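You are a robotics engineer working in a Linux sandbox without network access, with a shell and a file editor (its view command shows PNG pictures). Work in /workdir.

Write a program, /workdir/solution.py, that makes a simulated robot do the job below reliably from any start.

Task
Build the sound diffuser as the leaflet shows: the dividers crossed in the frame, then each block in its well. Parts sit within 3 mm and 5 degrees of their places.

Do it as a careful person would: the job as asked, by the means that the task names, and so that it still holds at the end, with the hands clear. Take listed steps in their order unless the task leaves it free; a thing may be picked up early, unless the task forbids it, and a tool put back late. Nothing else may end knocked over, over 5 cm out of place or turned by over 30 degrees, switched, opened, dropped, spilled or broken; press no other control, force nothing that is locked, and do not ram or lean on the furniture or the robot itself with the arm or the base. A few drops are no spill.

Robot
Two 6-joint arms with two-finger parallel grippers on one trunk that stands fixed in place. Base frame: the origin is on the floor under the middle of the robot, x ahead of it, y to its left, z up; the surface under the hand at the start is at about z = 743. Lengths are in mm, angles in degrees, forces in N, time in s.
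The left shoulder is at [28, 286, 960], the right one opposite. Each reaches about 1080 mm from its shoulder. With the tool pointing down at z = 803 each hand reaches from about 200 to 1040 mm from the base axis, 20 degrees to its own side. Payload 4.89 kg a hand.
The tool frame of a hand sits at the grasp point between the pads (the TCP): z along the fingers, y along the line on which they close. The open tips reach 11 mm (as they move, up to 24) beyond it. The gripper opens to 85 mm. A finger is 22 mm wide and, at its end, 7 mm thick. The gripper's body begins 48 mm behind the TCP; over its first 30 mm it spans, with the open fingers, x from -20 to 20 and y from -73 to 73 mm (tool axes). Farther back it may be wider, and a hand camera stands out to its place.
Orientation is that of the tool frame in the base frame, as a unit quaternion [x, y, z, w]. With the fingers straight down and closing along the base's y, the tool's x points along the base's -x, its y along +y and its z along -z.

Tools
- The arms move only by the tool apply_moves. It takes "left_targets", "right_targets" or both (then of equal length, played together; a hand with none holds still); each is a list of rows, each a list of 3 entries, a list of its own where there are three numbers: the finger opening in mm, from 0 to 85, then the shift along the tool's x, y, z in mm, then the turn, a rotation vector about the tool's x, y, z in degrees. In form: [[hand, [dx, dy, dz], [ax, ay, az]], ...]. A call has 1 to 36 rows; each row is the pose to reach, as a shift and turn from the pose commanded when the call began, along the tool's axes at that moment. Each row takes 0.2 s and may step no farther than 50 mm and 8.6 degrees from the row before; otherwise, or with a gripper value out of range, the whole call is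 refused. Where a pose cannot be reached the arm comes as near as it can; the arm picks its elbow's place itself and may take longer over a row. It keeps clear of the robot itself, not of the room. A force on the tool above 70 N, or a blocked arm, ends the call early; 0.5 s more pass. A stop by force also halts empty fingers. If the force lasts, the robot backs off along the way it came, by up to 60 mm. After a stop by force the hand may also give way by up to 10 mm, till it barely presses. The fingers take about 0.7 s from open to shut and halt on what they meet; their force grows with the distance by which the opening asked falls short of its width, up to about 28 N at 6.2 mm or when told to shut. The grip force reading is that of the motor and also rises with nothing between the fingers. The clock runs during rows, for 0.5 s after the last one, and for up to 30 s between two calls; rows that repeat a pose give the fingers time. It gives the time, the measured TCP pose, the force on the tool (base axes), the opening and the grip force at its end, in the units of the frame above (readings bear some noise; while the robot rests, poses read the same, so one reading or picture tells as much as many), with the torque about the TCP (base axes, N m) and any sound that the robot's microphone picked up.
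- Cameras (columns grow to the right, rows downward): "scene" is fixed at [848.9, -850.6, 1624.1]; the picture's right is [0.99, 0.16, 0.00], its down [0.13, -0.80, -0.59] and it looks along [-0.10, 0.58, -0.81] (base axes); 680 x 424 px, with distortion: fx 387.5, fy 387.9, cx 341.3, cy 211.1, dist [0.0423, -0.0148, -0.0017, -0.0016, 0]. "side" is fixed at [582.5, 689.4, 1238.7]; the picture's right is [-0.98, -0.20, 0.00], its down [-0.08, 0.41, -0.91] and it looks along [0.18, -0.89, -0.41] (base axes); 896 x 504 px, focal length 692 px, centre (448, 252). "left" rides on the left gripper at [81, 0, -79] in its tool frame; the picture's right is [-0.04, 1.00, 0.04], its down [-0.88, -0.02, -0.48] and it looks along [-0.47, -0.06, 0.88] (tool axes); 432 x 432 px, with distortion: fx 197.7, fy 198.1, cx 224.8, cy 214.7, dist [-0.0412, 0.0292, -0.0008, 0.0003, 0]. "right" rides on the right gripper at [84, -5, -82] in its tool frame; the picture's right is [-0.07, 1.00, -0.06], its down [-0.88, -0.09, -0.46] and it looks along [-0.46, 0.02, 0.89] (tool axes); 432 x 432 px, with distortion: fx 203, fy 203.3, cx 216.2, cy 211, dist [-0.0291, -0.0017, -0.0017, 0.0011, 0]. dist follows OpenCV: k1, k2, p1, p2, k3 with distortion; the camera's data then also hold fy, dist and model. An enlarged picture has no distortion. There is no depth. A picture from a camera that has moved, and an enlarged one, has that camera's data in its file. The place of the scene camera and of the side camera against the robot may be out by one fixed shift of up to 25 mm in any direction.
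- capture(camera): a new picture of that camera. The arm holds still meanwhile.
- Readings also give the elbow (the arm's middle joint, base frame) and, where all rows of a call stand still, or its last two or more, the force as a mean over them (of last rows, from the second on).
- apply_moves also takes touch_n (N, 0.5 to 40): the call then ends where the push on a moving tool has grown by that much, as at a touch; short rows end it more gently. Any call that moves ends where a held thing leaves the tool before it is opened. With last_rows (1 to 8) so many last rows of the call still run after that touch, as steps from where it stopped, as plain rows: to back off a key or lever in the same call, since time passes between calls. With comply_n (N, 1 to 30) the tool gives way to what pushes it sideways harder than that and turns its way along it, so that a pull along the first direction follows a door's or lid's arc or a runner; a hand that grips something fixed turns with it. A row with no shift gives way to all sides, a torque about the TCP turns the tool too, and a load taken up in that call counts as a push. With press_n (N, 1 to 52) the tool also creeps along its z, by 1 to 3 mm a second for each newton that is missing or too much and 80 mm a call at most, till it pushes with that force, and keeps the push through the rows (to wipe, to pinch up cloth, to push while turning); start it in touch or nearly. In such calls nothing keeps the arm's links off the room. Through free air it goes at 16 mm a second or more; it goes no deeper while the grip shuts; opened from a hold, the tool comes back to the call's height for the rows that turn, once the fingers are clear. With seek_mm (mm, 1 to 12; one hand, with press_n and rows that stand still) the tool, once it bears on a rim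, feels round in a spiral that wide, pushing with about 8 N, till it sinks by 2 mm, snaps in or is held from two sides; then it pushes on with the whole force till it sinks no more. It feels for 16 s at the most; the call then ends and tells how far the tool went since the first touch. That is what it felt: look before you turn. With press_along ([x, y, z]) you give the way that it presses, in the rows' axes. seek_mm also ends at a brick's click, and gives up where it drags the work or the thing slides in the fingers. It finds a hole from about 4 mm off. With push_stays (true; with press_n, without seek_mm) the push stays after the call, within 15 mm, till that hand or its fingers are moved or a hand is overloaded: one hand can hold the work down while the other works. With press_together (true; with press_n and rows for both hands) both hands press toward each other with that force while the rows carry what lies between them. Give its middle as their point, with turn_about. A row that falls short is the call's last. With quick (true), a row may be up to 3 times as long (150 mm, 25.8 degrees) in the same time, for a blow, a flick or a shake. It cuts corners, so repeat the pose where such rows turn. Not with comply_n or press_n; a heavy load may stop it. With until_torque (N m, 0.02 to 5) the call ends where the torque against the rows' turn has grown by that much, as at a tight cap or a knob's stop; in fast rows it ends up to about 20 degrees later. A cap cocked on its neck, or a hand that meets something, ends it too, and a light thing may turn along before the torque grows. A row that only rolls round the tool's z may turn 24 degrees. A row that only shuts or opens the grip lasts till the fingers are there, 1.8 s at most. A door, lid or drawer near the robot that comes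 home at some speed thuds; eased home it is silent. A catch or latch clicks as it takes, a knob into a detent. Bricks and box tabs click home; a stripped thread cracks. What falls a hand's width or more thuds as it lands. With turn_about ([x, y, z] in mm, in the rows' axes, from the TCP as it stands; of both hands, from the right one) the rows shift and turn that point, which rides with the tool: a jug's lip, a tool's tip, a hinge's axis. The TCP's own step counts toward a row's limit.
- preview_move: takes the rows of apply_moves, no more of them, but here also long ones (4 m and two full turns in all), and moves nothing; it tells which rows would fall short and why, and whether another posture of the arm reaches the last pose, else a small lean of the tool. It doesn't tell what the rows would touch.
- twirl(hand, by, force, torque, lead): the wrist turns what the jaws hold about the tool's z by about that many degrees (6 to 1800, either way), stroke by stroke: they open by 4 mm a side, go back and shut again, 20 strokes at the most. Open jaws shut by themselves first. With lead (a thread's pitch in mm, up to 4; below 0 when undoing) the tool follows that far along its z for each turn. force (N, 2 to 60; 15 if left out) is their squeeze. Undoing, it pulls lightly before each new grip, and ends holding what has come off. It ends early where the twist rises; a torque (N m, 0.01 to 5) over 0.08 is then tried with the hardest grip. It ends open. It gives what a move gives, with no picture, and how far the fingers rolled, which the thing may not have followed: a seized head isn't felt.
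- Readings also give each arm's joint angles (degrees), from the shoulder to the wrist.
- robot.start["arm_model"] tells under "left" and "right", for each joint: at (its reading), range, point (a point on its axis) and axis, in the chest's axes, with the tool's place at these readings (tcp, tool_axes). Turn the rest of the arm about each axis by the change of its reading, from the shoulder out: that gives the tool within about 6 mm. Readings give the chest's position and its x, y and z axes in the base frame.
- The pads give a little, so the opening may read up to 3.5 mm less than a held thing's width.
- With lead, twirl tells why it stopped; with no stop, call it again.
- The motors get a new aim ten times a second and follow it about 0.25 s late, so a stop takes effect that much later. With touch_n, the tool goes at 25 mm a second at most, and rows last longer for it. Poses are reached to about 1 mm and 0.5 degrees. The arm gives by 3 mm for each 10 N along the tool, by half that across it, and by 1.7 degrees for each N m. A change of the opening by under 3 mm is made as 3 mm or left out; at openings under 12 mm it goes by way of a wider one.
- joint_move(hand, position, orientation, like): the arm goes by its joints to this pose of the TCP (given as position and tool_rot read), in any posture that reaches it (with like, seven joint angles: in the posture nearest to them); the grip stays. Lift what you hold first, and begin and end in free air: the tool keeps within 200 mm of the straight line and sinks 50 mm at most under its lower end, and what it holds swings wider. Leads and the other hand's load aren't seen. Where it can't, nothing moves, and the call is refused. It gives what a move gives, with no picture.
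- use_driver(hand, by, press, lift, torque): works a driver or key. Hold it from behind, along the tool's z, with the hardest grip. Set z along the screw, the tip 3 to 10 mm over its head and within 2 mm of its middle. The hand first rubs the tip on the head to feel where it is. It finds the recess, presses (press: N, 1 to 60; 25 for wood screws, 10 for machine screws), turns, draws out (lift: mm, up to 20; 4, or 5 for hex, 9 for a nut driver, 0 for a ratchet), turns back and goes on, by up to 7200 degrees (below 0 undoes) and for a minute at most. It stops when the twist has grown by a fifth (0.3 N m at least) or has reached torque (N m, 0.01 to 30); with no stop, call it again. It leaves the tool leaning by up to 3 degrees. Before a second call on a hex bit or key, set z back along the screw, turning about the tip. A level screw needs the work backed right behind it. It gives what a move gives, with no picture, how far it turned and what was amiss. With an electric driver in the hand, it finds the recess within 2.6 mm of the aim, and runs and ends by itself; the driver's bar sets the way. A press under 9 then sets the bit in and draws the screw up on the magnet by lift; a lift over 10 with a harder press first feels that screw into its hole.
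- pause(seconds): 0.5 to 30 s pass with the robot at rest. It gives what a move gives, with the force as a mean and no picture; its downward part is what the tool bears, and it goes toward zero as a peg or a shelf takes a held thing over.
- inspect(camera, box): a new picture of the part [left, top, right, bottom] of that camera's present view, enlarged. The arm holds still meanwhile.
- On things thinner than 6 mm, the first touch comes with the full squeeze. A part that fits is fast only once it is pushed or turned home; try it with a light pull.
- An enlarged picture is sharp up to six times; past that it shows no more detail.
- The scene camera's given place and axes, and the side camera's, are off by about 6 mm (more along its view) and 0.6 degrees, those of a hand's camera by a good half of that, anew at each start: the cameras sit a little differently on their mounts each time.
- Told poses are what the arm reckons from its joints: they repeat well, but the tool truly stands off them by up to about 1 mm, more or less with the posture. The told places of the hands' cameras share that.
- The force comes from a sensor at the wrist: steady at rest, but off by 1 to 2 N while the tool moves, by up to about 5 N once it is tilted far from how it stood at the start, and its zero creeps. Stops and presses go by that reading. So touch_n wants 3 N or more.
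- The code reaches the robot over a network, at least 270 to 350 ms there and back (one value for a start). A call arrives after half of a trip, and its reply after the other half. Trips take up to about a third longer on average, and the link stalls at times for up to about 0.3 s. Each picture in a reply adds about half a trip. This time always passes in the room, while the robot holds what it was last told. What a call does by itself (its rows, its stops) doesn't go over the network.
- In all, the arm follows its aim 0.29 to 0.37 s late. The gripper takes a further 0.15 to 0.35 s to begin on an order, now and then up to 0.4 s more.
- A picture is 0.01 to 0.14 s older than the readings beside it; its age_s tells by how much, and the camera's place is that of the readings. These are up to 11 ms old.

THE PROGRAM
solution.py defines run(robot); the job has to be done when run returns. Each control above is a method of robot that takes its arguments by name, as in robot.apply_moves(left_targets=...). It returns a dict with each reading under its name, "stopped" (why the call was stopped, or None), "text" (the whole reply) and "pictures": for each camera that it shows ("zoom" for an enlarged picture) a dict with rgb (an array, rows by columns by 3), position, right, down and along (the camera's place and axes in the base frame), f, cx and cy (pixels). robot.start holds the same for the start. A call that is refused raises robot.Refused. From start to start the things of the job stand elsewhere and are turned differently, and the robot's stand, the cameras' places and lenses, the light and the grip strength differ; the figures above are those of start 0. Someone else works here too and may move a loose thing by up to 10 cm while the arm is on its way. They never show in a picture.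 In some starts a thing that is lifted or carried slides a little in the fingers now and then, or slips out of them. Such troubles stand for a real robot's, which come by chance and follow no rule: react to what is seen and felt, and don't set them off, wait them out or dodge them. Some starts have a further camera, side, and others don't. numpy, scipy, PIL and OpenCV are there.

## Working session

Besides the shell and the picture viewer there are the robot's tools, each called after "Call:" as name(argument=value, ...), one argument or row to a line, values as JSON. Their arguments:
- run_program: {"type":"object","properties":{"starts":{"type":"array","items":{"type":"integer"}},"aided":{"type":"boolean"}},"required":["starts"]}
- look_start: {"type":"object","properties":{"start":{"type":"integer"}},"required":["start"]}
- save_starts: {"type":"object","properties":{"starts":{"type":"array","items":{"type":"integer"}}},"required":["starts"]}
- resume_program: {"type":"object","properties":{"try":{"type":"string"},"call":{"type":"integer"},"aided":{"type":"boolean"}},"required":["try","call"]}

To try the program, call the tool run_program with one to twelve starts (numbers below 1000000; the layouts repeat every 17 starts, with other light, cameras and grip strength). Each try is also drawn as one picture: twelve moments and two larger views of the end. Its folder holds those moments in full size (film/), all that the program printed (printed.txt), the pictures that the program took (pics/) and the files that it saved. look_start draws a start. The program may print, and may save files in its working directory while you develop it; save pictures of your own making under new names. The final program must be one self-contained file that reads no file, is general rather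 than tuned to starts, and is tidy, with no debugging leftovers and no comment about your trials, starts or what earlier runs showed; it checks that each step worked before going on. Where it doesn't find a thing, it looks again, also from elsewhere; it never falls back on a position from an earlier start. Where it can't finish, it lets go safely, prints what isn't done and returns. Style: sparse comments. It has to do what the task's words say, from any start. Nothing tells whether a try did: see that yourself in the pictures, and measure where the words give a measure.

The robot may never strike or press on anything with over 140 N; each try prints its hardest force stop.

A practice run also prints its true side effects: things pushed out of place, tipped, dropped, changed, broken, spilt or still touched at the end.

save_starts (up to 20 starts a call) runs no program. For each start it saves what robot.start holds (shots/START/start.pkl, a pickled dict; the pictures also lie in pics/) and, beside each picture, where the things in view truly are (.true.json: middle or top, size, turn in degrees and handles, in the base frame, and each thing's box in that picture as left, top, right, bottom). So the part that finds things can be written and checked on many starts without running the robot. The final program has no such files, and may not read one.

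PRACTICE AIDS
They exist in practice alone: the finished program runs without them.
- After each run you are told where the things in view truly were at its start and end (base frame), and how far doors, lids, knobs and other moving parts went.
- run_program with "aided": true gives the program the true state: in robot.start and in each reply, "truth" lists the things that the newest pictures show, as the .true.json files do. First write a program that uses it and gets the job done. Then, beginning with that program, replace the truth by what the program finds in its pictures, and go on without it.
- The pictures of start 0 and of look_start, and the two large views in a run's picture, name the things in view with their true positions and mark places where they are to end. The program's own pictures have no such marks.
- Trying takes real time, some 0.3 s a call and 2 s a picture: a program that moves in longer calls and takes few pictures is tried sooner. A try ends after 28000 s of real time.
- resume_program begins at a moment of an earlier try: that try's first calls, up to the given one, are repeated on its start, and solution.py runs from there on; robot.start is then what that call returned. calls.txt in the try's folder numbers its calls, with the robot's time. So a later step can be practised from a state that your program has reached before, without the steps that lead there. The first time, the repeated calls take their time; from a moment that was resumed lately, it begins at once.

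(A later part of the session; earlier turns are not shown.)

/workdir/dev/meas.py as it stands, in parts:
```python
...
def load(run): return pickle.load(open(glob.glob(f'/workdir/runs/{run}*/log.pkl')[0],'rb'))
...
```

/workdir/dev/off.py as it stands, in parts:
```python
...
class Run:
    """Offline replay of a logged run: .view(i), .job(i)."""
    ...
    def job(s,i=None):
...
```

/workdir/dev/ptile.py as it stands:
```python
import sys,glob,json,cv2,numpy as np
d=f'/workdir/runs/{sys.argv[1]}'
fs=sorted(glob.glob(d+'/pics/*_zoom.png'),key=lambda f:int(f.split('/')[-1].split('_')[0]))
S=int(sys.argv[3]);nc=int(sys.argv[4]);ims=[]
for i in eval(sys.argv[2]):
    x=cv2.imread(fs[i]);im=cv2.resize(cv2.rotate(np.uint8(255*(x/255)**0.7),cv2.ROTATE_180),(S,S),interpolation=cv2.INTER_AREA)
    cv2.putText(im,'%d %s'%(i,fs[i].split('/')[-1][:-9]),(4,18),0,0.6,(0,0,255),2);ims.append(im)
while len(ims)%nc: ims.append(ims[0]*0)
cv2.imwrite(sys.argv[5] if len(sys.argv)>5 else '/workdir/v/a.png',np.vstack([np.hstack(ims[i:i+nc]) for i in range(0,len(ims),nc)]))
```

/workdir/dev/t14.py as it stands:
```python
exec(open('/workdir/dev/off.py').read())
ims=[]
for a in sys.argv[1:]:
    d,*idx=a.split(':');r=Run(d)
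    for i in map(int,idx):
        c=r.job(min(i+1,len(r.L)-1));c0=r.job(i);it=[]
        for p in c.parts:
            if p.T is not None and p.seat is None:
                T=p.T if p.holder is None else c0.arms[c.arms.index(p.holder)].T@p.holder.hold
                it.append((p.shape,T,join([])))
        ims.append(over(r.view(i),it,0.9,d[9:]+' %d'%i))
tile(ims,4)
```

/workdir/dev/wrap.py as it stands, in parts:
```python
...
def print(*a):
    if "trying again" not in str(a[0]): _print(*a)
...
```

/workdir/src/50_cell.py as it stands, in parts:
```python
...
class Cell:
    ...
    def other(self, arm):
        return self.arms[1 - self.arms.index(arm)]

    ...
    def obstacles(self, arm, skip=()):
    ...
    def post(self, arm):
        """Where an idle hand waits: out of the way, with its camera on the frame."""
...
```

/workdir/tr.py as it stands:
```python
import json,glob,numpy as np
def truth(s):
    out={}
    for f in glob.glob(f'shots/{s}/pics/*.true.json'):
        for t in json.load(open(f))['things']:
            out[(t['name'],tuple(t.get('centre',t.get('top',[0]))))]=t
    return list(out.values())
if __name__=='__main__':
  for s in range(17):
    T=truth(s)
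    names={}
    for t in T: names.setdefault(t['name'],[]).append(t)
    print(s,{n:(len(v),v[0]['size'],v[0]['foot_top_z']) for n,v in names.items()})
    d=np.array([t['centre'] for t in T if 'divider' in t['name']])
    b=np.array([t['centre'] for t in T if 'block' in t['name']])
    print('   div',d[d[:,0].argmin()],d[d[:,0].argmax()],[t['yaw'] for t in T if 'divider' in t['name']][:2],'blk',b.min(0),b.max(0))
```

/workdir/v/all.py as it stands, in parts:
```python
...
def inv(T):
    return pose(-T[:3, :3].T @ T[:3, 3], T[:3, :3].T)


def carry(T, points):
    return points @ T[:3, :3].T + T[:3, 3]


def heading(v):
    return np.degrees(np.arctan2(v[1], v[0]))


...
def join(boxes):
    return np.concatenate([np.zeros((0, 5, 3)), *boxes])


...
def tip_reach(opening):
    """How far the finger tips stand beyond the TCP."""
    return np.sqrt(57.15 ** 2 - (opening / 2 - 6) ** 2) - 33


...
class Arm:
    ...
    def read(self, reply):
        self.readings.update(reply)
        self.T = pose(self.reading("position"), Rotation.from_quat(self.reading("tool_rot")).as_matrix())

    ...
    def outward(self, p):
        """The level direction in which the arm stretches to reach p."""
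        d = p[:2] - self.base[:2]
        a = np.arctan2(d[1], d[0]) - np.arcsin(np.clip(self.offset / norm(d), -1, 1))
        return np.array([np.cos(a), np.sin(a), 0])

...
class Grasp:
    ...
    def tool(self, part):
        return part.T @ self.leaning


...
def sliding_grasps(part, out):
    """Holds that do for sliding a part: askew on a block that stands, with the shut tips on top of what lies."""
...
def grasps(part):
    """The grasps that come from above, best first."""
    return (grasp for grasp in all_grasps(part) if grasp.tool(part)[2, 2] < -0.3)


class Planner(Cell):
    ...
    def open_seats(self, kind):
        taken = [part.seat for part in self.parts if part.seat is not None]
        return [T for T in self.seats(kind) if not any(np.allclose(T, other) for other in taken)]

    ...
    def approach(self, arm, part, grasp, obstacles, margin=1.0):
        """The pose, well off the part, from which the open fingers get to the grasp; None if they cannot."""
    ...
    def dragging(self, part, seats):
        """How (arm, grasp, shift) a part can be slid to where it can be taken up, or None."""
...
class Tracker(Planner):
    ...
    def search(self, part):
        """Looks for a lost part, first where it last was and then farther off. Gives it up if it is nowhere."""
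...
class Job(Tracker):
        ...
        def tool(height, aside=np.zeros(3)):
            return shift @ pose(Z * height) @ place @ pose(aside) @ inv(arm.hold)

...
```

Call:
run_program(
  starts=[141,142,143,144,145,146,147],
  aided=true,
)

```text
start 141: the program ran to its end; ended at 1156 s after 769 calls; force stops 0; side effects: none; picture: runs/021_start141/film.png
truly, at the start (base frame, mm): upper divider middle [618.0, 451.0, 767.0], turned -80.0 degrees; upper divider middle [672.0, 471.0, 767.0], turned -78.0 degrees; upper divider middle [711.0, 473.0, 767.0], turned -78.0 degrees; lower divider middle [750.0, 476.0, 767.0], turned -78.0 degrees; lower divider middle [786.0, 490.0, 767.0], turned -78.0 degrees; lower divider middle [835.0, 499.0, 767.0], turned -78.0 degrees; short block middle [983.0, -161.0, 771.0], turned 80.0 degrees; short block middle [931.0, 66.0, 771.0], turned 140.0 degrees; short block middle [782.0, -234.0, 771.0], turned -105.0 degrees; short block middle [873.0, -36.0, 771.0], turned 64.0 degrees; medium block middle [757.0, 18.0, 784.0], turned -164.0 degrees; medium block middle [875.0, -246.0, 784.0], turned 86.0 degrees; medium block middle [886.0, -112.0, 784.0], turned -165.0 degrees; medium block middle [532.0, 22.0, 784.0], turned 172.0 degrees; tall block middle [1052.0, 38.0, 796.0], turned -31.0 degrees; tall block middle [540.0, 162.0, 796.0], turned 62.0 degrees
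truly, at the end (base frame, mm): upper divider middle [792.0, 164.0, 770.0], turned -168.0 degrees; upper divider middle [771.0, 260.0, 770.0], turned -168.0 degrees; upper divider middle [782.0, 212.0, 770.0], turned -168.0 degrees; lower divider middle [781.0, 212.0, 770.0], turned -78.0 degrees; lower divider middle [734.0, 202.0, 770.0], turned -78.0 degrees; lower divider middle [830.0, 223.0, 770.0], turned -78.0 degrees; short block middle [742.0, 279.0, 780.0], turned 12.0 degrees; short block middle [822.0, 145.0, 780.0], turned -168.0 degrees; short block middle [714.0, 172.0, 780.0], turned -78.0 degrees; short block middle [849.0, 253.0, 780.0], turned 102.0 degrees; medium block middle [870.0, 156.0, 793.0], turned -168.0 degrees; medium block middle [763.0, 183.0, 793.0], turned 12.0 degrees; medium block middle [704.0, 221.0, 793.0], turned -78.0 degrees; medium block middle [791.0, 289.0, 793.0], turned -168.0 degrees; tall block middle [1110.0, 101.0, 769.0], turned -41.0 degrees; tall block middle [810.0, 193.0, 806.0], turned 102.0 degrees
Not done: 1 tall block(s) not in place.
cpu 76 seated 17

start 142: the program ran to its end; ended at 1188 s after 823 calls; force stops 0; side effects: none; picture: runs/021_start142/film.png
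truly, at the start (base frame, mm): upper divider middle [673.0, 286.0, 768.0], turned -77.0 degrees; upper divider middle [712.0, 295.0, 768.0], turned -77.0 degrees; upper divider middle [751.0, 303.0, 768.0], turned -77.0 degrees; lower divider middle [791.0, 312.0, 768.0], turned -77.0 degrees; lower divider middle [815.0, 320.0, 768.0], turned -80.0 degrees; lower divider middle [869.0, 330.0, 768.0], turned -77.0 degrees; short block middle [659.0, 35.0, 772.0], turned 15.0 degrees; short block middle [969.0, -354.0, 772.0], turned -10.0 degrees; short block middle [851.0, -165.0, 772.0], turned 8.0 degrees; short block middle [778.0, -172.0, 772.0], turned 8.0 degrees; medium block middle [839.0, -273.0, 786.0], turned 145.0 degrees; medium block middle [569.0, -174.0, 786.0], turned 158.0 degrees; medium block middle [791.0, -329.0, 786.0], turned -77.0 degrees; medium block middle [925.0, -267.0, 786.0], turned -75.0 degrees; tall block middle [992.0, -12.0, 799.0], turned -171.0 degrees; tall block middle [655.0, -48.0, 799.0], turned 155.0 degrees
truly, at the end (base frame, mm): upper divider middle [813.0, 94.0, 771.0], turned -167.0 degrees; upper divider middle [836.0, -8.0, 771.0], turned -167.0 degrees; upper divider middle [824.0, 43.0, 771.0], turned 13.0 degrees; lower divider middle [824.0, 43.0, 771.0], turned -77.0 degrees; lower divider middle [774.0, 32.0, 771.0], turned -77.0 degrees; lower divider middle [875.0, 54.0, 771.0], turned 103.0 degrees; short block middle [895.0, 85.0, 782.0], turned 12.0 degrees; short block middle [754.0, 1.0, 782.0], turned 13.0 degrees; short block middle [782.0, 113.0, 782.0], turned 12.0 degrees; short block middle [867.0, -27.0, 782.0], turned 13.0 degrees; medium block middle [833.0, 125.0, 795.0], turned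 103.0 degrees; medium block middle [918.0, -16.0, 795.0], turned 12.0 degrees; medium block middle [805.0, 12.0, 795.0], turned -77.0 degrees; medium block middle [743.0, 52.0, 795.0], turned 12.0 degrees; tall block middle [765.0, -49.0, 808.0], turned -168.0 degrees; tall block middle [883.0, 137.0, 808.0], turned -167.0 degrees
cpu 91 seated 18

start 143: the program ran to its end; ended at 973 s after 685 calls; force stops 0; side effects: none; picture: runs/021_start143/film.png
truly, at the start (base frame, mm): upper divider middle [661.0, 407.0, 752.0], turned -82.0 degrees; upper divider middle [698.0, 406.0, 752.0], turned -83.0 degrees; upper divider middle [734.0, 417.0, 752.0], turned -82.0 degrees; lower divider middle [771.0, 422.0, 752.0], turned -82.0 degrees; lower divider middle [808.0, 427.0, 752.0], turned -82.0 degrees; lower divider middle [844.0, 432.0, 752.0], turned -82.0 degrees; short block middle [830.0, -49.0, 755.0], turned 100.0 degrees; short block middle [1059.0, -133.0, 755.0], turned -98.0 degrees; short block middle [795.0, -305.0, 755.0], turned 164.0 degrees; short block middle [924.0, 6.0, 755.0], turned 135.0 degrees; medium block middle [684.0, -253.0, 768.0], turned 11.0 degrees; medium block middle [618.0, 29.0, 768.0], turned -152.0 degrees; medium block middle [764.0, -106.0, 768.0], turned -89.0 degrees; medium block middle [616.0, -75.0, 768.0], turned -116.0 degrees; tall block middle [926.0, 88.0, 780.0], turned -79.0 degrees; tall block middle [746.0, -33.0, 780.0], turned 128.0 degrees
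truly, at the end (base frame, mm): upper divider middle [777.0, 199.0, 754.0], turned -172.0 degrees; upper divider middle [783.0, 151.0, 754.0], turned -172.0 degrees; upper divider middle [789.0, 104.0, 754.0], turned -172.0 degrees; lower divider middle [736.0, 145.0, 754.0], turned -82.0 degrees; lower divider middle [783.0, 151.0, 754.0], turned -82.0 degrees; lower divider middle [830.0, 158.0, 754.0], turned -83.0 degrees; short block middle [716.0, 118.0, 764.0], turned 98.0 degrees; short block middle [751.0, 219.0, 764.0], turned -82.0 degrees; short block middle [816.0, 84.0, 764.0], turned -172.0 degrees; short block middle [851.0, 185.0, 764.0], turned -172.0 degrees; medium block middle [762.0, 125.0, 776.0], turned 7.0 degrees; medium block middle [797.0, 226.0, 776.0], turned -172.0 degrees; medium block middle [709.0, 166.0, 776.0], turned -82.0 degrees; medium block middle [863.0, 89.0, 776.0], turned -83.0 degrees; tall block middle [810.0, 130.0, 789.0], turned -82.0 degrees; tall block middle [845.0, 232.0, 789.0], turned -172.0 degrees
cpu 73 seated 18

start 144: the program ran to its end; ended at 1131 s after 774 calls; force stops 0; side effects: none; picture: runs/021_start144/film.png
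truly, at the start (base frame, mm): upper divider middle [928.0, 356.0, 765.0], turned -96.0 degrees; upper divider middle [820.0, 367.0, 765.0], turned -96.0 degrees; upper divider middle [953.0, 349.0, 765.0], turned -96.0 degrees; lower divider middle [906.0, 365.0, 765.0], turned -94.0 degrees; lower divider middle [760.0, 370.0, 765.0], turned -99.0 degrees; lower divider middle [856.0, 363.0, 765.0], turned -96.0 degrees; short block middle [702.0, 15.0, 769.0], turned -114.0 degrees; short block middle [885.0, -119.0, 769.0], turned 167.0 degrees; short block middle [891.0, -254.0, 769.0], turned 142.0 degrees; short block middle [725.0, -113.0, 769.0], turned -96.0 degrees; medium block middle [738.0, -367.0, 781.0], turned 178.0 degrees; medium block middle [693.0, 153.0, 781.0], turned -45.0 degrees; medium block middle [804.0, -166.0, 781.0], turned 79.0 degrees; medium block middle [786.0, -272.0, 781.0], turned 94.0 degrees; tall block middle [548.0, -367.0, 793.0], turned -54.0 degrees; tall block middle [994.0, 86.0, 793.0], turned 32.0 degrees
truly, at the end (base frame, mm): upper divider middle [838.0, 47.0, 768.0], turned 174.0 degrees; upper divider middle [843.0, 93.0, 768.0], turned 174.0 degrees; upper divider middle [848.0, 140.0, 768.0], turned 174.0 degrees; lower divider middle [796.0, 98.0, 768.0], turned -96.0 degrees; lower divider middle [842.0, 93.0, 768.0], turned -96.0 degrees; lower divider middle [890.0, 89.0, 768.0], turned -96.0 degrees; short block middle [860.0, 22.0, 778.0], turned -96.0 degrees; short block middle [827.0, 165.0, 778.0], turned 175.0 degrees; short block middle [771.0, 77.0, 778.0], turned 174.0 degrees; short block middle [915.0, 110.0, 778.0], turned -96.0 degrees; medium block middle [817.0, 73.0, 790.0],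 turned 174.0 degrees; medium block middle [873.0, 161.0, 790.0], turned -6.0 degrees; medium block middle [776.0, 123.0, 790.0], turned 174.0 degrees; medium block middle [906.0, 17.0, 790.0], turned 84.0 degrees; tall block middle [766.0, 31.0, 802.0], turned -6.0 degrees; tall block middle [822.0, 119.0, 802.0], turned 84.0 degrees
cpu 89 seated 18

start 145: the program ran to its end; ended at 967 s after 724 calls; force stops 0; side effects: none; picture: runs/021_start145/film.png
truly, at the start (base frame, mm): upper divider middle [674.0, 36.0, 767.0], turned -86.0 degrees; upper divider middle [713.0, 39.0, 767.0], turned -86.0 degrees; upper divider middle [751.0, 42.0, 767.0], turned -86.0 degrees; lower divider middle [790.0, 44.0, 767.0], turned -86.0 degrees; lower divider middle [815.0, 29.0, 767.0], turned -86.0 degrees; lower divider middle [868.0, 50.0, 767.0], turned -86.0 degrees; short block middle [895.0, -707.0, 771.0], turned 13.0 degrees; short block middle [722.0, -745.0, 771.0], turned 28.0 degrees; short block middle [950.0, -355.0, 771.0], turned -103.0 degrees; short block middle [687.0, -561.0, 771.0], turned 96.0 degrees; medium block middle [663.0, -467.0, 784.0], turned 122.0 degrees; medium block middle [619.0, -147.0, 784.0], turned -38.0 degrees; medium block middle [890.0, -488.0, 784.0], turned -92.0 degrees; medium block middle [1039.0, -677.0, 784.0], turned 90.0 degrees; tall block middle [518.0, -361.0, 796.0], turned 134.0 degrees; tall block middle [853.0, -585.0, 796.0], turned -11.0 degrees
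truly, at the end (base frame, mm): upper divider middle [788.0, -276.0, 770.0], turned -176.0 degrees; upper divider middle [784.0, -226.0, 770.0], turned -176.0 degrees; upper divider middle [781.0, -176.0, 770.0], turned -176.0 degrees; lower divider middle [784.0, -227.0, 770.0], turned -86.0 degrees; lower divider middle [834.0, -223.0, 770.0], turned -86.0 degrees; lower divider middle [734.0, -230.0, 770.0], turned -86.0 degrees; short block middle [754.0, -153.0, 780.0], turned 4.0 degrees; short block middle [815.0, -300.0, 780.0], turned 94.0 degrees; short block middle [711.0, -257.0, 780.0], turned -86.0 degrees; short block middle [858.0, -196.0, 780.0], turned -176.0 degrees; medium block middle [761.0, -253.0, 793.0], turned -176.0 degrees; medium block middle [804.0, -150.0, 793.0], turned -86.0 degrees; medium block middle [865.0, -297.0, 793.0], turned -86.0 degrees; medium block middle [708.0, -207.0, 793.0], turned 4.0 degrees; tall block middle [715.0, -307.0, 806.0], turned -176.0 degrees; tall block middle [855.0, -146.0, 806.0], turned 4.0 degrees
cpu 73 seated 18

start 146: the program ran to its end; ended at 1108 s after 748 calls; force stops 0; side effects: none; picture: runs/021_start146/film.png
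truly, at the start (base frame, mm): upper divider middle [728.0, 281.0, 760.0], turned -90.0 degrees; upper divider middle [901.0, 280.0, 760.0], turned 91.0 degrees; upper divider middle [927.0, 280.0, 760.0], turned 90.0 degrees; lower divider middle [847.0, 280.0, 760.0], turned -90.0 degrees; lower divider middle [755.0, 267.0, 760.0], turned 90.0 degrees; lower divider middle [807.0, 267.0, 760.0], turned 89.0 degrees; short block middle [615.0, -52.0, 765.0], turned 55.0 degrees; short block middle [941.0, -456.0, 765.0], turned -160.0 degrees; short block middle [854.0, -363.0, 765.0], turned -91.0 degrees; short block middle [632.0, -366.0, 765.0], turned -67.0 degrees; medium block middle [947.0, -342.0, 778.0], turned -8.0 degrees; medium block middle [646.0, -239.0, 778.0], turned 95.0 degrees; medium block middle [943.0, -241.0, 778.0], turned -111.0 degrees; medium block middle [859.0, -170.0, 778.0], turned 21.0 degrees; tall block middle [795.0, -321.0, 791.0], turned 176.0 degrees; tall block middle [793.0, -164.0, 791.0], turned 110.0 degrees
truly, at the end (base frame, mm): upper divider middle [820.0, -41.0, 764.0], turned 180.0 degrees; upper divider middle [821.0, 10.0, 764.0], turned 180.0 degrees; upper divider middle [821.0, 61.0, 764.0], turned 0.0 degrees; lower divider middle [769.0, 10.0, 764.0], turned -90.0 degrees; lower divider middle [871.0, 10.0, 764.0], turned 90.0 degrees; lower divider middle [820.0, 10.0, 764.0], turned 90.0 degrees; short block middle [845.0, -67.0, 774.0], turned 0.0 degrees; short block middle [897.0, 35.0, 774.0], turned 180.0 degrees; short block middle [795.0, 87.0, 774.0], turned -90.0 degrees; short block middle [744.0, -15.0, 774.0], turned 0.0 degrees; medium block middle [744.0, 35.0, 787.0], turned 90.0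 degrees; medium block middle [846.0, 86.0, 787.0], turned 90.0 degrees; medium block middle [897.0, -67.0, 787.0], turned -90.0 degrees; medium block middle [794.0, -15.0, 787.0], turned 0.0 degrees; tall block middle [743.0, -67.0, 800.0], turned -180.0 degrees; tall block middle [846.0, -16.0, 800.0], turned 90.0 degrees
cpu 88 seated 18

start 147: the program ran to its end; ended at 1048 s after 755 calls; force stops 0; side effects: none; picture: runs/021_start147/film.png
truly, at the start (base frame, mm): upper divider middle [971.0, 47.0, 770.0], turned 76.0 degrees; upper divider middle [832.0, 82.0, 770.0], turned -104.0 degrees; upper divider middle [936.0, 56.0, 770.0], turned 76.0 degrees; lower divider middle [902.0, 65.0, 770.0], turned -104.0 degrees; lower divider middle [868.0, 77.0, 770.0], turned 76.0 degrees; lower divider middle [780.0, 94.0, 770.0], turned 75.0 degrees; short block middle [779.0, -348.0, 773.0], turned 78.0 degrees; short block middle [797.0, -526.0, 773.0], turned -166.0 degrees; short block middle [897.0, -533.0, 773.0], turned -70.0 degrees; short block middle [547.0, -176.0, 773.0], turned -147.0 degrees; medium block middle [881.0, -347.0, 785.0], turned -44.0 degrees; medium block middle [914.0, -443.0, 785.0], turned 142.0 degrees; medium block middle [687.0, -615.0, 785.0], turned 40.0 degrees; medium block middle [995.0, -560.0, 785.0], turned -122.0 degrees; tall block middle [463.0, -490.0, 797.0], turned -22.0 degrees; tall block middle [537.0, -336.0, 797.0], turned -129.0 degrees
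truly, at the end (base frame, mm): upper divider middle [825.0, -147.0, 772.0], turned -14.0 degrees; upper divider middle [814.0, -192.0, 772.0], turned 166.0 degrees; upper divider middle [803.0, -237.0, 772.0], turned -14.0 degrees; lower divider middle [769.0, -180.0, 772.0], turned -104.0 degrees; lower divider middle [814.0, -192.0, 772.0], turned 76.0 degrees; lower divider middle [859.0, -203.0, 772.0], turned 76.0 degrees; short block middle [887.0, -186.0, 782.0], turned 76.0 degrees; short block middle [807.0, -119.0, 782.0], turned 166.0 degrees; short block middle [741.0, -197.0, 782.0], turned -14.0 degrees; short block middle [819.0, -264.0, 782.0], turned 166.0 degrees; medium block middle [864.0, -276.0, 794.0], turned -14.0 degrees; medium block middle [752.0, -152.0, 794.0], turned -104.0 degrees; medium block middle [853.0, -130.0, 794.0], turned 76.0 degrees; medium block middle [786.0, -209.0, 794.0], turned -104.0 degrees; tall block middle [730.0, -242.0, 806.0], turned -14.0 degrees; tall block middle [831.0, -220.0, 806.0], turned -104.0 degrees
cpu 73 seated 18
```

```bash
cd /workdir && grep -h " RP 0.5" runs/021_*/notes.txt | awk '{print $NF}' | sort | uniq -c; grep " RP 0.5" runs/021_*/notes.txt | grep None | cut -c1-120; for s in 141 142 143 144 145 146 147; do echo $s $(grep -c BLOCKED runs/021_start$s/notes.txt) $(grep -c TROUBLE runs/021_start$s/notes.txt); done; tail -32 runs/021_start141/notes.txt | cut -c1-210
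```

```text
      2 None
     26 tsm..mtsst.mm.st
runs/021_start142/notes.txt: 110.9 c74 p21 RP 0.5 1 [  69.5 -161.     0. ] 86.5 None
runs/021_start142/notes.txt: 123.3 c82 p25 RP 0.5 1 [   3.5 -116.     0. ] 92.5 None
141 14 1
142 0 5
143 1 0
144 3 3
145 2 1
146 2 4
147 3 3
1038.1 c698 p301  hold2 0.66 [-0.27  0.06  0.36  0.01  0.01  0.01] gap 42.9
1038.1 c698 p301   off [-0.12  2.28 -5.79  3.43 -0.08  0.31] [-1.2 -0.9  1.4]
1043.9 c701 p302  frame left 0.98 [-0.72 -0.    0.29 -0.    0.   -0.03]
1043.9 c702 p303  frame right 0.48 [ 0.73  0.5   1.07 -0.    0.01 -0.02]
1043.9 c702 p303  placed tall 0.81 [-0.2   0.28 -0.41 -0.04  0.24  0.05]
1059.2 c711 p306 pick tall right [986.95 -72.27 795.98] share 0.88 moved [ 0.09  0.3  -0.53 -0.   -0.   -1.02] lean 0.0 cost 20.0
1064.8 c713 p306  down [ 0.21 -0.65  0.23 -0.23  0.04 -0.31] [ 0.1 -1.4  2.1] [ 12.7  75.7   0.   19.2 114.8  89.7  -0.5]
1068.9 c715 p306  shut 42.9 44.7 [-0.1 -1.5  2. ] [0.19 0.09 0.03] [-0.03  0.13  0.11 -0.04 -0.05  0.02]
1070.9 c716 p306  lifted 42.9 [ 0.5 -1.5  0.6] [0.21 0.15 0.02]
1070.9 c717 p307  hold1 0.97 [-0.04 -0.15  0.02  0.12 -0.1  -0.06] gap 42.9
1075.8 c720 p308  frame right 0.98 [ 0.19 -0.24 -0.5  -0.01 -0.    0.03]
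1075.8 c721 p309  frame left 0.99 [-0.32  0.12  0.49 -0.01 -0.    0.01]
1075.8 c722 p310  hold2 0.90 [ 0.22  0.02 -0.16  0.04  0.09  0.  ] gap 42.9
1075.8 c722 p310   off [-0.92 -0.05 89.07 -0.06  0.18  0.24] [ 0.  -1.2  0.9]
1080.3 c724 p311  frame right 1.00 [ 0.64 -0.26 -0.36 -0.01 -0.    0.06]
1080.3 c725 p312  frame left 1.00 [-0.18  0.07  0.27 -0.01 -0.01  0.02]
1080.3 c726 p313  hold2 0.91 [-0.02  0.    0.04 -0.01  0.04 -0.  ] gap 42.9
1080.3 c726 p313   off [-0.44 -0.03 37.26 -0.19 -0.19  0.21] [ 0.2 -1.8  1.2]
1088.3 c729 p314  frame left 0.99 [-0.14  0.09  0.28 -0.01 -0.01  0.03]
1088.3 c730 p315  hold2 0.93 [-0.09 -0.01  0.02 -0.01  0.03  0.01] gap 42.9
1088.3 c730 p315   off [ 0.6  -0.19  0.14 -0.11 -0.08  0.19] [ 0.5 -1.6  5.2]
1093.3 c733 p316  frame right 0.98 [ 0.2  -0.34 -0.41 -0.01 -0.    0.03]
1093.3 c734 p317  frame left 0.99 [-0.15  0.07  0.33 -0.01 -0.    0.01]
1093.3 c734 p317  placed tall 0.80 [ 0.53 -0.2   0.49  0.09  0.17  0.09]
1101.6 c741 p320 pick tall right [1052.77   37.78  795.71] share 0.81 moved [-0.12  0.62  0.09 -0.    0.    0.29] lean 0.0 cost 201.55
1107.0 c743 p320  down [ 0.54  0.15 -0.54  0.09 -0.08  0.11] [ 2.6 -3.2  1.7] [ 18.8  93.    0.    8.6 166.7  94.6   2.2]
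1110.8 c745 p320  shut 0.0 36.0 [ 2.5 -3.4  1.6] [0.21 0.42 0.32] [ 0.2   0.27 -0.78  0.15  0.07  0.22]
1115.7 c747 p320 TROUBLE the fingers did not close on a tall part
1147.5 c767 p325  locate 0.00c
1147.5 c767 p325  locate 0.38cx 0.29c 0.70 0.43cx
1147.5 c767 p325  locate 0.78x 0.78x 0.78 0.78 0.78x 0.24 0.24 0.21
1147.5 c767 p325 search tall 0 170 5 0.78 [1110.74  100.2   767.7    40.75  -82.49   35.04]
```

View /workdir/runs/021_start141/film.png

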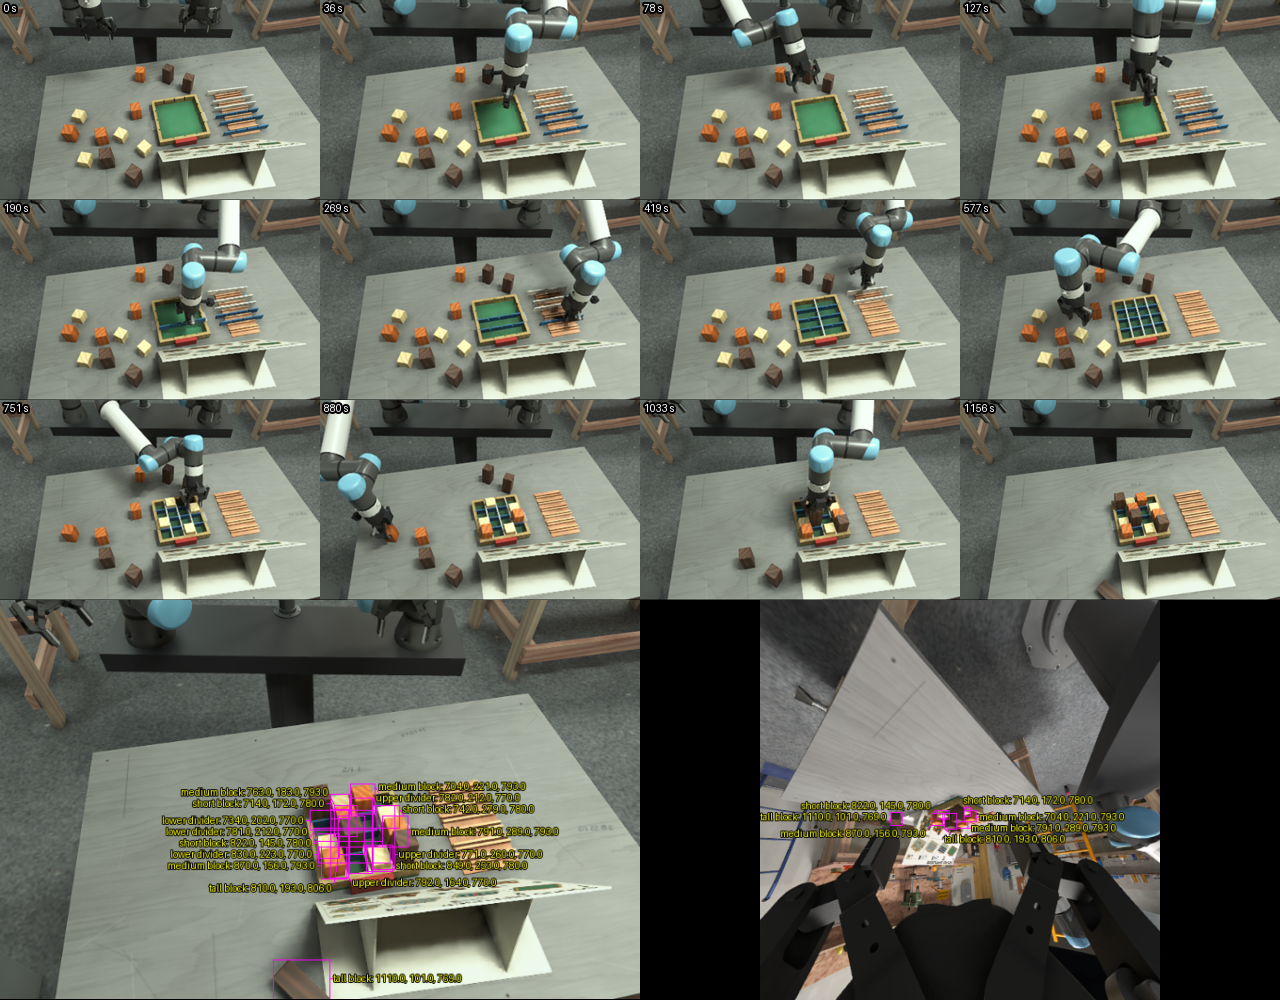

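```bash
cd /workdir && grep -h " pick .* cost" runs/01[3-9]*/notes.txt runs/021*/notes.txt -A2 | grep -v "^--" | paste - - - | awk '{for(i=1;i<=NF;i++){if($i=="cost")c=$(i+1); if($i=="shut")g=$(i+1)}; if($5!="lower"&&$5!="upper"&&(c>75||c=="0")) print $5,c,g}' | sort -k2 -n | tr '\n' ';'; cat > dev/t32.py <<'EOF'
exec(open('/workdir/dev/off.py').read())
r=Run('021_start141');c=r.job(320)
p=[p for p in c.parts if p.seat is None][0];seats=c.open_seats('tall')
for a in c.arms: a.T=a.aim=c.post(a)
for arm in c.arms:
    ob=c.obstacles(arm,[c.other(arm),p])
    for g in grasps(p):
        if c.approach(arm,p,g,ob,0.25) is not None:
            T=g.tool(p);print(arm.name,'grasp',g.cost,round(g.width),carry(inv(p.T)@T,tip_reach(g.width)*Z),T[:3,2],c.approach(arm,p,g,ob,1) is not None)
    n=0
    for g in sliding_grasps(p,heading(arm.outward(p.T[:3,3]))):
        if c.approach(arm,p,g,ob) is not None:
            T=g.tool(p);print(arm.name,'slide',round(g.width,1),carry(inv(p.T)@T,tip_reach(g.width)*Z),T[:3,2],heading(T[:3,2]).round())
t=time.time();f=c.dragging(p,seats);print(f and (f[0].name,f[1].width,f[2]),time.time()-t)
EOF
cd dev; echo; python3 t32.py; python3 t14.py 021_start141:318:320:321:322
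```

```text
42.9 0 42.9;43.2 0 43.2;43.2 0 43.2;43.2 0 43.2;43.2 0 43.2;43.2 0 43.2;45.2 0 45.2;5.3 0 5.3;5.3 0 5.3;5.3 0 5.3;[ 0 4.8;[ 0 4.8;[ 0 41.5;[ 0 46.1;[ 0 46.1;[ 0 5.1;[ 0 5.1;[-0.27 0 41.5;[-0.58 0 46.1;32.1 80.0 32.1;42.4 86.3 42.4;tall 86.3 42.5;[-0.03 89.3 45.1;[ 90.0 44.5;41.7 90.15 41.7;[ 90.15 41.5;[-0.08 90.15 41.6;medium 98.55 43.2;None 101.0 45.1;0.0 104.0 0.0;45.2 108.0 45.2;tall 108.0 45.2;there 108.0 45.1;31.9 112.0 31.9;5.1 118.0 5.1;5.1 118.0 5.1;5.2 118.0 5.2;5.6 118.0 5.6;5.1 134.0 5.1;30.0 148.0 30.0;44.6 148 44.6;short 148 48.0;[ 163 0.0;[-0.46 163 0.0;5.1 170.0 5.1;[ 170.0 5.1;[-0.11 170.0 5.1;[-0.36 170.0 5.1;5.1 171.0 5.1;0.0 178 0.0;[ 178.0 5.1;[ 178.0 5.1;5.3 179.0 5.3;[ 186.0 5.1;tall 189.3 60.7;[ 201.55 42.9;
left slide 55.0 [  4.1  -11.28  35.38] [ 0.73 -0.15 -0.67] -11.0
left slide 58.6 [ 5.   -8.66 35.38] [ 0.74 -0.02 -0.67] -1.0
left slide 58.6 [ 5.   -8.66 35.38] [ 0.74 -0.02 -0.67] -1.0
left slide 55.0 [ 1.03 -2.82 35.38] [ 0.63 -0.13 -0.77] -11.0
left slide 55.0 [ 1.03 -2.82 35.38] [ 0.73 -0.15 -0.67] -11.0
left slide 55.0 [-1.03  2.82 35.38] [ 0.63 -0.13 -0.77] -11.0
left slide 55.0 [-1.03  2.82 35.38] [ 0.73 -0.15 -0.67] -11.0
right grasp 194.55 61 [-0.    0.   44.21] [ 0.82  0.2  -0.53] False
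right grasp 198.4 61 [ 0.    0.   40.35] [ 0.88  0.21 -0.42] False
right grasp 200.15 61 [ 0.   -0.   42.85] [ 0.88  0.21 -0.42] False
right grasp 201.55 61 [ 0.    0.   44.85] [ 0.88  0.21 -0.42] True
right slide 55.0 [-2.82  1.03 35.38] [ 0.65  0.52 -0.56] 39.0
right slide 55.0 [-2.82  1.03 35.38] [ 0.65  0.52 -0.56] 39.0
right slide 55.0 [-2.82  1.03 35.38] [ 0.7   0.56 -0.44] 39.0
right slide 55.0 [-2.82  1.03 35.38] [ 0.7   0.56 -0.44] 39.0
('left', np.float64(58.634946585946345), array([-42.69,  26.03,   0.  ])) 1.4495015144348145
```

View /workdir/v/a.png

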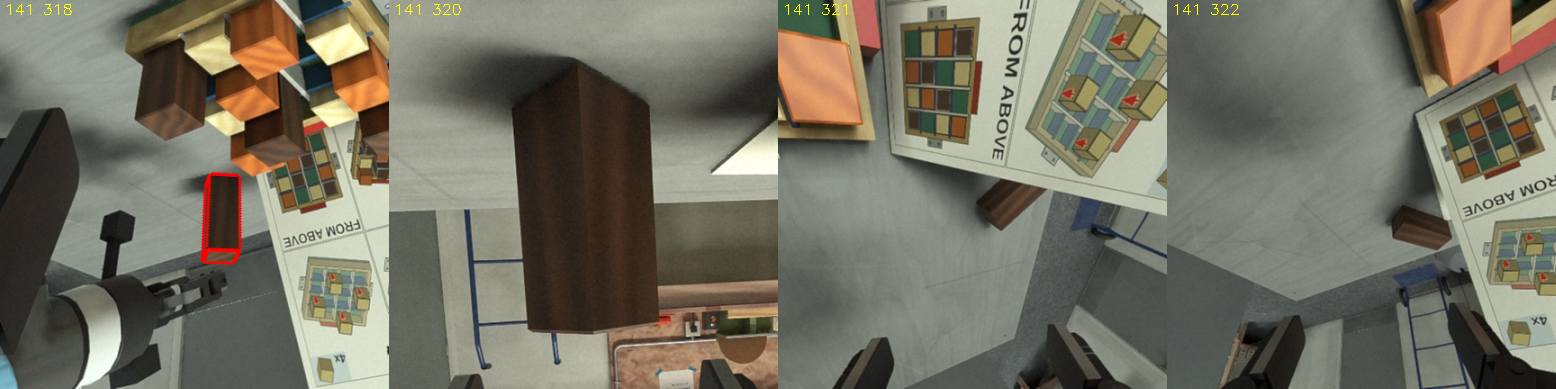

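```bash
cd /workdir && cat > dev/t33.py <<'EOF'
import glob,re
rows=[]
for f in sorted(glob.glob('runs/01[0-9]*/notes.txt')+glob.glob('runs/02*/notes.txt')):
    L=open(f).read().split('\n')
    for i,l in enumerate(L):
        m=re.search(r' pick (\w+) (\w+) .* cost (\S+)',l)
        if m and m[1] not in('lower','upper'):
            nxt=[]
            for k in L[i+1:]:
                if ' pick ' in k or ' placed ' in k: break
                nxt.append(k)
            t=' '.join(nxt);g=re.search(r' shut (\S+)',t)
            tr=re.findall(r'TROUBLE (.{0,28})',t)
            rows.append((float(m[3]),m[1],f[5:-10],g and g[1],'DROP' in t,tr[:1]))
print(len(rows))
for r in sorted(rows):
    if r[0]>52 or r[0]==0 and 0 or (r[5] and 'fingers did not' in r[5][0]): print(*r)
EOF
python3 dev/t33.py; grep -h TROUBLE runs/021_*/notes.txt | cut -c1-110; grep -B1 -A0 "BLOCKED" runs/021_start141/notes.txt | grep -v "^--" | cut -c1-120 | head -30
```

```text
827
1115.7 c747 p320 TROUBLE the fingers did not close on a tall part
 476.2 c325 p131 TROUBLE a short part slipped from the fingers
 701.0 c486 p198 TROUBLE the left arm was stopped on its way: stopped in row 8 (left hand): the held thing lef
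 703.7 c488 p198 TROUBLE a medium part slipped from the fingers
1069.9 c746 p307 TROUBLE the right arm was stopped on its way: stopped in row 5 (right hand): the held thing l
1072.6 c748 p307 TROUBLE a tall part slipped from the fingers
 907.4 c624 p270 TROUBLE a tall part slipped from the fingers
1002.8 c687 p293 TROUBLE the right arm was stopped on its way: stopped in row 7 (right hand): the held thing l
1005.6 c689 p293 TROUBLE a tall part slipped from the fingers
 430.8 c312 p131 TROUBLE a short part is not where it was
 839.7 c567 p243 TROUBLE the right arm was stopped on its way: stopped in row 8 (right hand): the held thing l
 842.5 c569 p243 TROUBLE a tall part slipped from the fingers
 889.5 c601 p252 TROUBLE the right arm was stopped on its way: stopped in row 6 (right hand): the held thing l
 892.3 c603 p252 TROUBLE a tall part slipped from the fingers
 663.8 c475 p206 TROUBLE a medium part is not where it was
 971.4 c700 p303 TROUBLE the right arm was stopped on its way: stopped in row 13 (right hand): the held thing 
 974.1 c702 p303 TROUBLE a tall part slipped from the fingers
 194.0 c113 p38   off [-0.04 -0.66  5.46 -0.01  3.17  0.14] [-0.1 -1.1  0. ]
 194.0 c113 p38  BLOCKED 1 11.03
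 199.1 c117 p40   off [ 0.31 -0.56  9.31  0.09  0.84  0.14] [ 0.2 -0.7  0. ]
 199.1 c117 p40  BLOCKED 2 10.79
 337.5 c219 p88   off [-0.1   0.58 15.14 -0.32  0.18  0.12] [-0.1 -0.7 -0.2]
 337.5 c219 p88  BLOCKED 1 15.47
 342.2 c223 p90   off [-0.15  0.56 15.18 -0.32  0.85  0.1 ] [ 0.3 -0.9  1. ]
 342.2 c223 p90  BLOCKED 2 16.69
 354.6 c231 p94   off [-1.35  0.18 14.57 -0.06 -0.98  0.12] [-3.5 -1.   0.5]
 354.6 c231 p94  BLOCKED 3 16.3
 359.0 c235 p96   off [-1.19  0.48 18.65  0.01 -0.92 -0.  ] [-0.5 -1.1 -1.2]
 359.0 c235 p96  BLOCKED 4 20.27
 363.5 c239 p98   off [-0.92 -0.36 21.92 -0.29  0.05  0.1 ] [-3.8 -1.3 -1.1]
 363.5 c239 p98  BLOCKED 5 22.02
 376.1 c247 p102   off [-1.1   0.21 14.49  0.08  0.39  0.11] [-4.8 -1.8  1.1]
 376.1 c247 p102  BLOCKED 6 15.19
 380.8 c251 p104   off [-1.28  0.39 13.79 -0.08  0.35  0.03] [ 0.1 -0.8  0.6]
 380.8 c251 p104  BLOCKED 7 14.41
 385.2 c255 p106   off [-1.2  -0.45 14.43 -0.09  0.48  0.05] [-2.9 -1.3 -2. ]
 385.2 c255 p106  BLOCKED 8 15.27
 397.2 c263 p110   off [-1.47  0.48 13.25 -0.38  0.28 -0.07] [-0.7 -1.5  0.5]
 397.2 c263 p110  BLOCKED 9 13.76
 442.2 c297 p126   off [ 0.79  0.24 28.56  0.08 -0.11 -0.01] [ 0.7 -1.2 -1.5]
 442.2 c297 p126  BLOCKED 1 28.76
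 447.0 c301 p128   off [ 0.7  -0.28 28.42  0.1  -0.08  0.06] [ 0.4  0.  -1.2]
 447.0 c301 p128  BLOCKED 2 28.55
 845.2 c564 p239   off [ 0.38 -0.71 29.39 -2.15  0.07  0.15] [ 0.  -0.9  0.5]
 845.2 c564 p239  BLOCKED 1 30.24Traceback (most recent call last):
  File "/workdir/dev/t33.py", line 16, in <module>
    for r in sorted(rows):
             ~~~~~~^^^^^^
TypeError: '<' not supported between instances of 'NoneType' and 'str'
```

```bash
cd /workdir && sed -i 's/sorted(rows)/sorted(rows,key=lambda r:r[0])/' dev/t33.py && python3 dev/t33.py; sed -n '/ 18[0-9]\.[0-9] /,/ 33[0-9]\.[0-9] /p' runs/021_start141/notes.txt | grep "off\|placed\|pick" | cut -c1-110
```

```text
827
8.4 short 014_start0 0.0 False ['the fingers did not close on']
15.15 short 013_start109 0.0 False ['the fingers did not close on']
30.0 medium 015_start0 59.3 False ['the fingers did not close on']
30.0 medium 015_start0 59.3 False ['the fingers did not close on']
53.3 tall 014_start12 40.8 False []
54.15 tall 021_start145 43.5 False []
55.0 tall 013_start114 40.8 False []
55.0 medium 021_start142 45.1 False []
55.55 medium 019_start15 None False ['there is no room to grasp a ']
58.0 tall 015_start13 44.6 False ['the right arm was stopped on']
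58.0 medium 019_start7 41.5 False []
58.0 tall 021_start142 45.1 False []
61.0 short 015_start13 44.6 False []
61.0 medium 019_start15 43.2 False []
62.4 short 019_start15 43.2 False ['the right arm was stopped on']
64.3 tall 018_start124 42.9 False []
65.15 tall 021_start146 44.5 False []
71.3 medium 015_start2 44.4 False []
86.3 tall 013_start103 42.5 False []
86.3 tall 017_start120 42.4 False []
89.3 tall 021_start142 45.1 False ['the right arm was stopped on']
90.0 tall 021_start146 44.5 False ['the right arm was stopped on']
90.15 short 017_start126 41.7 False []
90.15 short 019_start7 41.5 False []
90.15 short 021_start143 41.6 False []
98.55 medium 019_start15 43.2 False []
101.0 tall 014_start6 None False ['there is no room to grasp a ']
108.0 tall 013_start108 45.2 False []
108.0 tall 014_start6 45.1 False []
108.0 tall 017_start125 45.2 False []
148.0 short 014_start12 48.0 False []
148.0 tall 015_start13 44.6 False []
163.0 short 019_start7 41.5 False []
163.0 medium 019_start7 73.2 False []
178.0 short 019_start15 50.4 False []
189.3 tall 013_start107 60.7 False []
201.55 tall 021_start141 0.0 False ['the fingers did not close on']
 182.8 c105 p33   off [-1.33 -0.24 43.75  0.07  0.04  0.18] [ 0.2 -0.3  0.1]
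 186.4 c109 p36   off [ 0.13 -0.52 38.26  0.05  0.08  0.18] [ 0.5 -1.5  0.2]
 194.0 c113 p38   off [-0.04 -0.66  5.46 -0.01  3.17  0.14] [-0.1 -1.1  0. ]
 199.1 c117 p40   off [ 0.31 -0.56  9.31  0.09  0.84  0.14] [ 0.2 -0.7  0. ]
 204.4 c121 p42   off [ 0.43 -0.29  4.52  0.08  2.03  0.14] [ 0.6 -0.6  1.2]
 209.6 c125 p44   off [ 0.19 -0.59  4.3  -0.17  1.7   0.11] [ 0.5 -1.1  0.6]
 214.4 c129 p46  placed lower 0.93 [-0.25 -0.3   0.59  0.24 -0.14  0.02]
 222.8 c136 p49 pick lower left [750.1  473.86 766.61] share 0.85 moved [ 2.22 -0.1   0.62 -0.    0.    0.05] 
 237.9 c147 p53   off [-0.84 -1.26 44.59 -0.19  0.1   0.37] [ 0.1 -0.1  0.1]
 241.4 c151 p56   off [ 0.03 -0.04 37.72 -0.21  0.09 -0.14] [ 0.3 -0.4  0.1]
 249.4 c155 p58   off [-0.05  0.18  0.15 -0.15  0.04 -0.16] [ 0.4 -0.7  0.9]
 254.2 c159 p60  placed lower 0.87 [-0.17  0.25  0.23  0.11  0.08 -0.2 ]
 262.8 c166 p63 pick lower left [786.19 488.17 766.39] share 0.84 moved [ 1.64  0.44  0.67 -0.    0.    0.08] 
 278.7 c177 p67   off [-1.21 -0.89 44.6   0.09  0.07 -0.18] [-0.6 -0.4  0.3]
 282.2 c181 p70   off [-0.09 -0.06 37.11  0.09 -0.02 -0.2 ] [ 0.6 -0.6 -0.1]
 290.2 c185 p72   off [-0.07 -0.13  0.19  0.08  0.11  0.2 ] [-0.3 -1.2  2.5]
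 295.1 c189 p74  placed lower 0.92 [-0.14  0.1   0.13  0.18  0.09  0.14]
 300.4 c193 p76  placed lower 0.79 [-0.29  0.02  0.12 -0.12 -0.22 -0.18]
 300.4 c193 p76  placed lower 0.94 [-0.27 -0.17 -0.09 -0.09  0.06  0.19]
 300.4 c193 p76  placed lower 0.87 [-0.53 -0.38  0.68 -0.15 -0.14  0.02]
 310.5 c200 p79 pick upper left [711.05 472.92 767.13] share 0.91 moved [ 0.6   0.05  0.56 -0.   -0.   -0.03] 
 327.4 c211 p83   off [ 0.12 -0.37 43.44  0.06 -0.74  0.16] [-0.2 -1.1 -0.4]
```

```bash
cd /workdir && cat >> dev/t33.py <<'EOF'
print('-----')
import numpy as np
for lo,hi in ((0,1),(1,12),(12,25),(25,45),(45,70),(70,300)):
    R=[r for r in rows if lo<=r[0]<hi and not r[4] and r[3] and float(r[3])>10]
    print(lo,hi,len(R),'transit',[(r[1][0],r[0],r[2][:3]+r[2][9:]) for r in R if r[5] and 'stopped' in r[5][0]],'lift',sum(1 for r in R if r[5] and 'slipped' in r[5][0]))
EOF
python3 dev/t33.py | sed -n '/-----/,$p'; for s in 142 144 146 147; do grep -B5 "arm was stopped" runs/021_start$s/notes.txt | grep -v "!!\|^--\|TROUBLE\| down" | cut -c1-130; done
```

```text
-----
0 1 281 transit [('t', 0.0, '013108'), ('m', 0.0, '0152'), ('t', 0.0, '017123'), ('t', 0.0, '017127'), ('m', 0.0, '01915'), ('t', 0.0, '0193'), ('m', 0.0, '021142'), ('t', 0.0, '021146')] lift 4
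1 12 278 transit [('t', 5.0, '013114'), ('s', 10.15, '013117'), ('s', 8.4, '0146'), ('t', 6.3, '017119'), ('s', 10.15, '017127'), ('t', 6.3, '021147')] lift 4
12 25 70 transit [('s', 20.15, '013109'), ('t', 15.0, '021144')] lift 1
25 45 67 transit [('s', 30.15, '01915')] lift 1
45 70 22 transit [('t', 58.0, '01513'), ('s', 62.4, '01915')] lift 0
70 300 18 transit [('t', 89.3, '021142'), ('t', 90.0, '021146')] lift 0
 695.7 c482 p197  shut 45.1 35.3 [0.2 1.  0.4] [-0.16  0.04  0.01] [ 0.55 -0.18 -0.55  0.09 -0.13  0.  ]
 697.7 c483 p197  lifted 45.1 [ 0.   0.6 -0.1] [-0.07 -0.01 -0.02]
 697.7 c484 p198  hold1 0.99 [-0.49  0.03  0.34 -0.02  0.05  0.01] gap 45.1
1064.3 c742 p306  shut 45.1 35.5 [-1.2 -2.   3. ] [-0.11  0.22  0.02] [-0.19  0.71 -0.12 -0.17  0.08 -0.08]
1066.3 c743 p306  lifted 45.1 [-1.  -1.3  0.7] [-0.08  0.15 -0.04]
1066.3 c744 p307  hold1 0.87 [ 0.05 -0.25 -0.03 -0.01 -0.27 -0.02] gap 45.1
 995.3 c683 p292  shut 40.8 42.4 [-0.3  0.2 -0.8] [-0.01 -0.05  0.02] [-0.16 -0.52 -0.11  0.06  0.1  -0.3 ]
 997.3 c684 p292  lifted 40.8 [-0.1  0.3 -2.6] [-0.01 -0.05  0.01]
 997.3 c685 p293  hold1 0.94 [-0.01  0.15  0.07 -0.18 -0.21  0.08] gap 40.8
 834.0 c563 p242  shut 44.5 38.8 [0.3 0.1 0.3] [-0.02  0.03 -0.02] [ 0.   -0.43 -0.58  0.06 -0.09  0.03]
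 836.0 c564 p242  lifted 44.5 [ 0.1 -0.2 -1.6] [ 0.02 -0.02 -0.03]
 836.0 c565 p243  hold1 0.97 [ 0.06  0.51  0.33  0.11 -0.07  0.02] gap 44.5
 884.2 c597 p251  shut 44.5 38.3 [ 1.1 -1.   2.5] [ 0.34  0.17 -0.04] [ 0.01  0.11 -0.35  0.14 -0.15  0.19]
 886.2 c598 p251  lifted 44.5 [ 1.5 -0.2 -1. ] [-0.05  0.19  0.01]
 886.2 c599 p252  hold1 0.83 [ 0.03  0.43  0.52  0.05  0.39 -0.03] gap 44.5
 965.0 c696 p302  shut 40.5 39.7 [-0.4 -0.3  3.2] [ 0.09 -0.05  0.03] [ 0.07  0.13 -0.42 -0.1   0.06 -0.04]
 966.9 c697 p302  lifted 40.5 [ 0.   0.2 -2. ] [-0.02 -0.04 -0.01]
 966.9 c698 p303  hold1 0.98 [ 0.07  0.06  0.14  0.21 -0.14  0.  ] gap 40.5
```

```bash
cd /workdir && python3 dev/ptile.py 020_start141 "range(32,50)" 290 6 v/b.png; python3 - <<'EOF'
import glob,json,numpy as np
fs=sorted(glob.glob('runs/020_start141/pics/*_zoom.json'),key=lambda f:int(f.split('/')[-1].split('_')[0]))
for i in range(31,52,2):
    J=json.load(open(fs[i]));print(i,J['position'],J['along'])
EOF
```

```text
31 [847.9, 110.6, 917.6] [-0.0884, 0.3916, -0.9159]
33 [847.1, 115.0, 879.0] [-0.0872, 0.3897, -0.9168]
35 [847.0, 115.7, 880.2] [-0.0869, 0.3893, -0.917]
37 [847.7, 114.5, 882.5] [-0.0866, 0.3921, -0.9159]
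39 [849.2, 108.7, 881.7] [-0.0988, 0.4422, -0.8915]
41 [848.2, 112.7, 891.7] [-0.0912, 0.4073, -0.9087]
43 [848.4, 108.2, 884.3] [-0.1016, 0.4597, -0.8822]
45 [846.8, 112.7, 887.8] [-0.0885, 0.4121, -0.9069]
47 [844.9, 128.0, 918.4] [-0.0597, 0.2593, -0.964]
49 [844.4, 131.5, 916.6] [-0.0595, 0.2426, -0.9683]
51 [843.3, 123.3, 916.9] [-0.0566, 0.2727, -0.9605]
```

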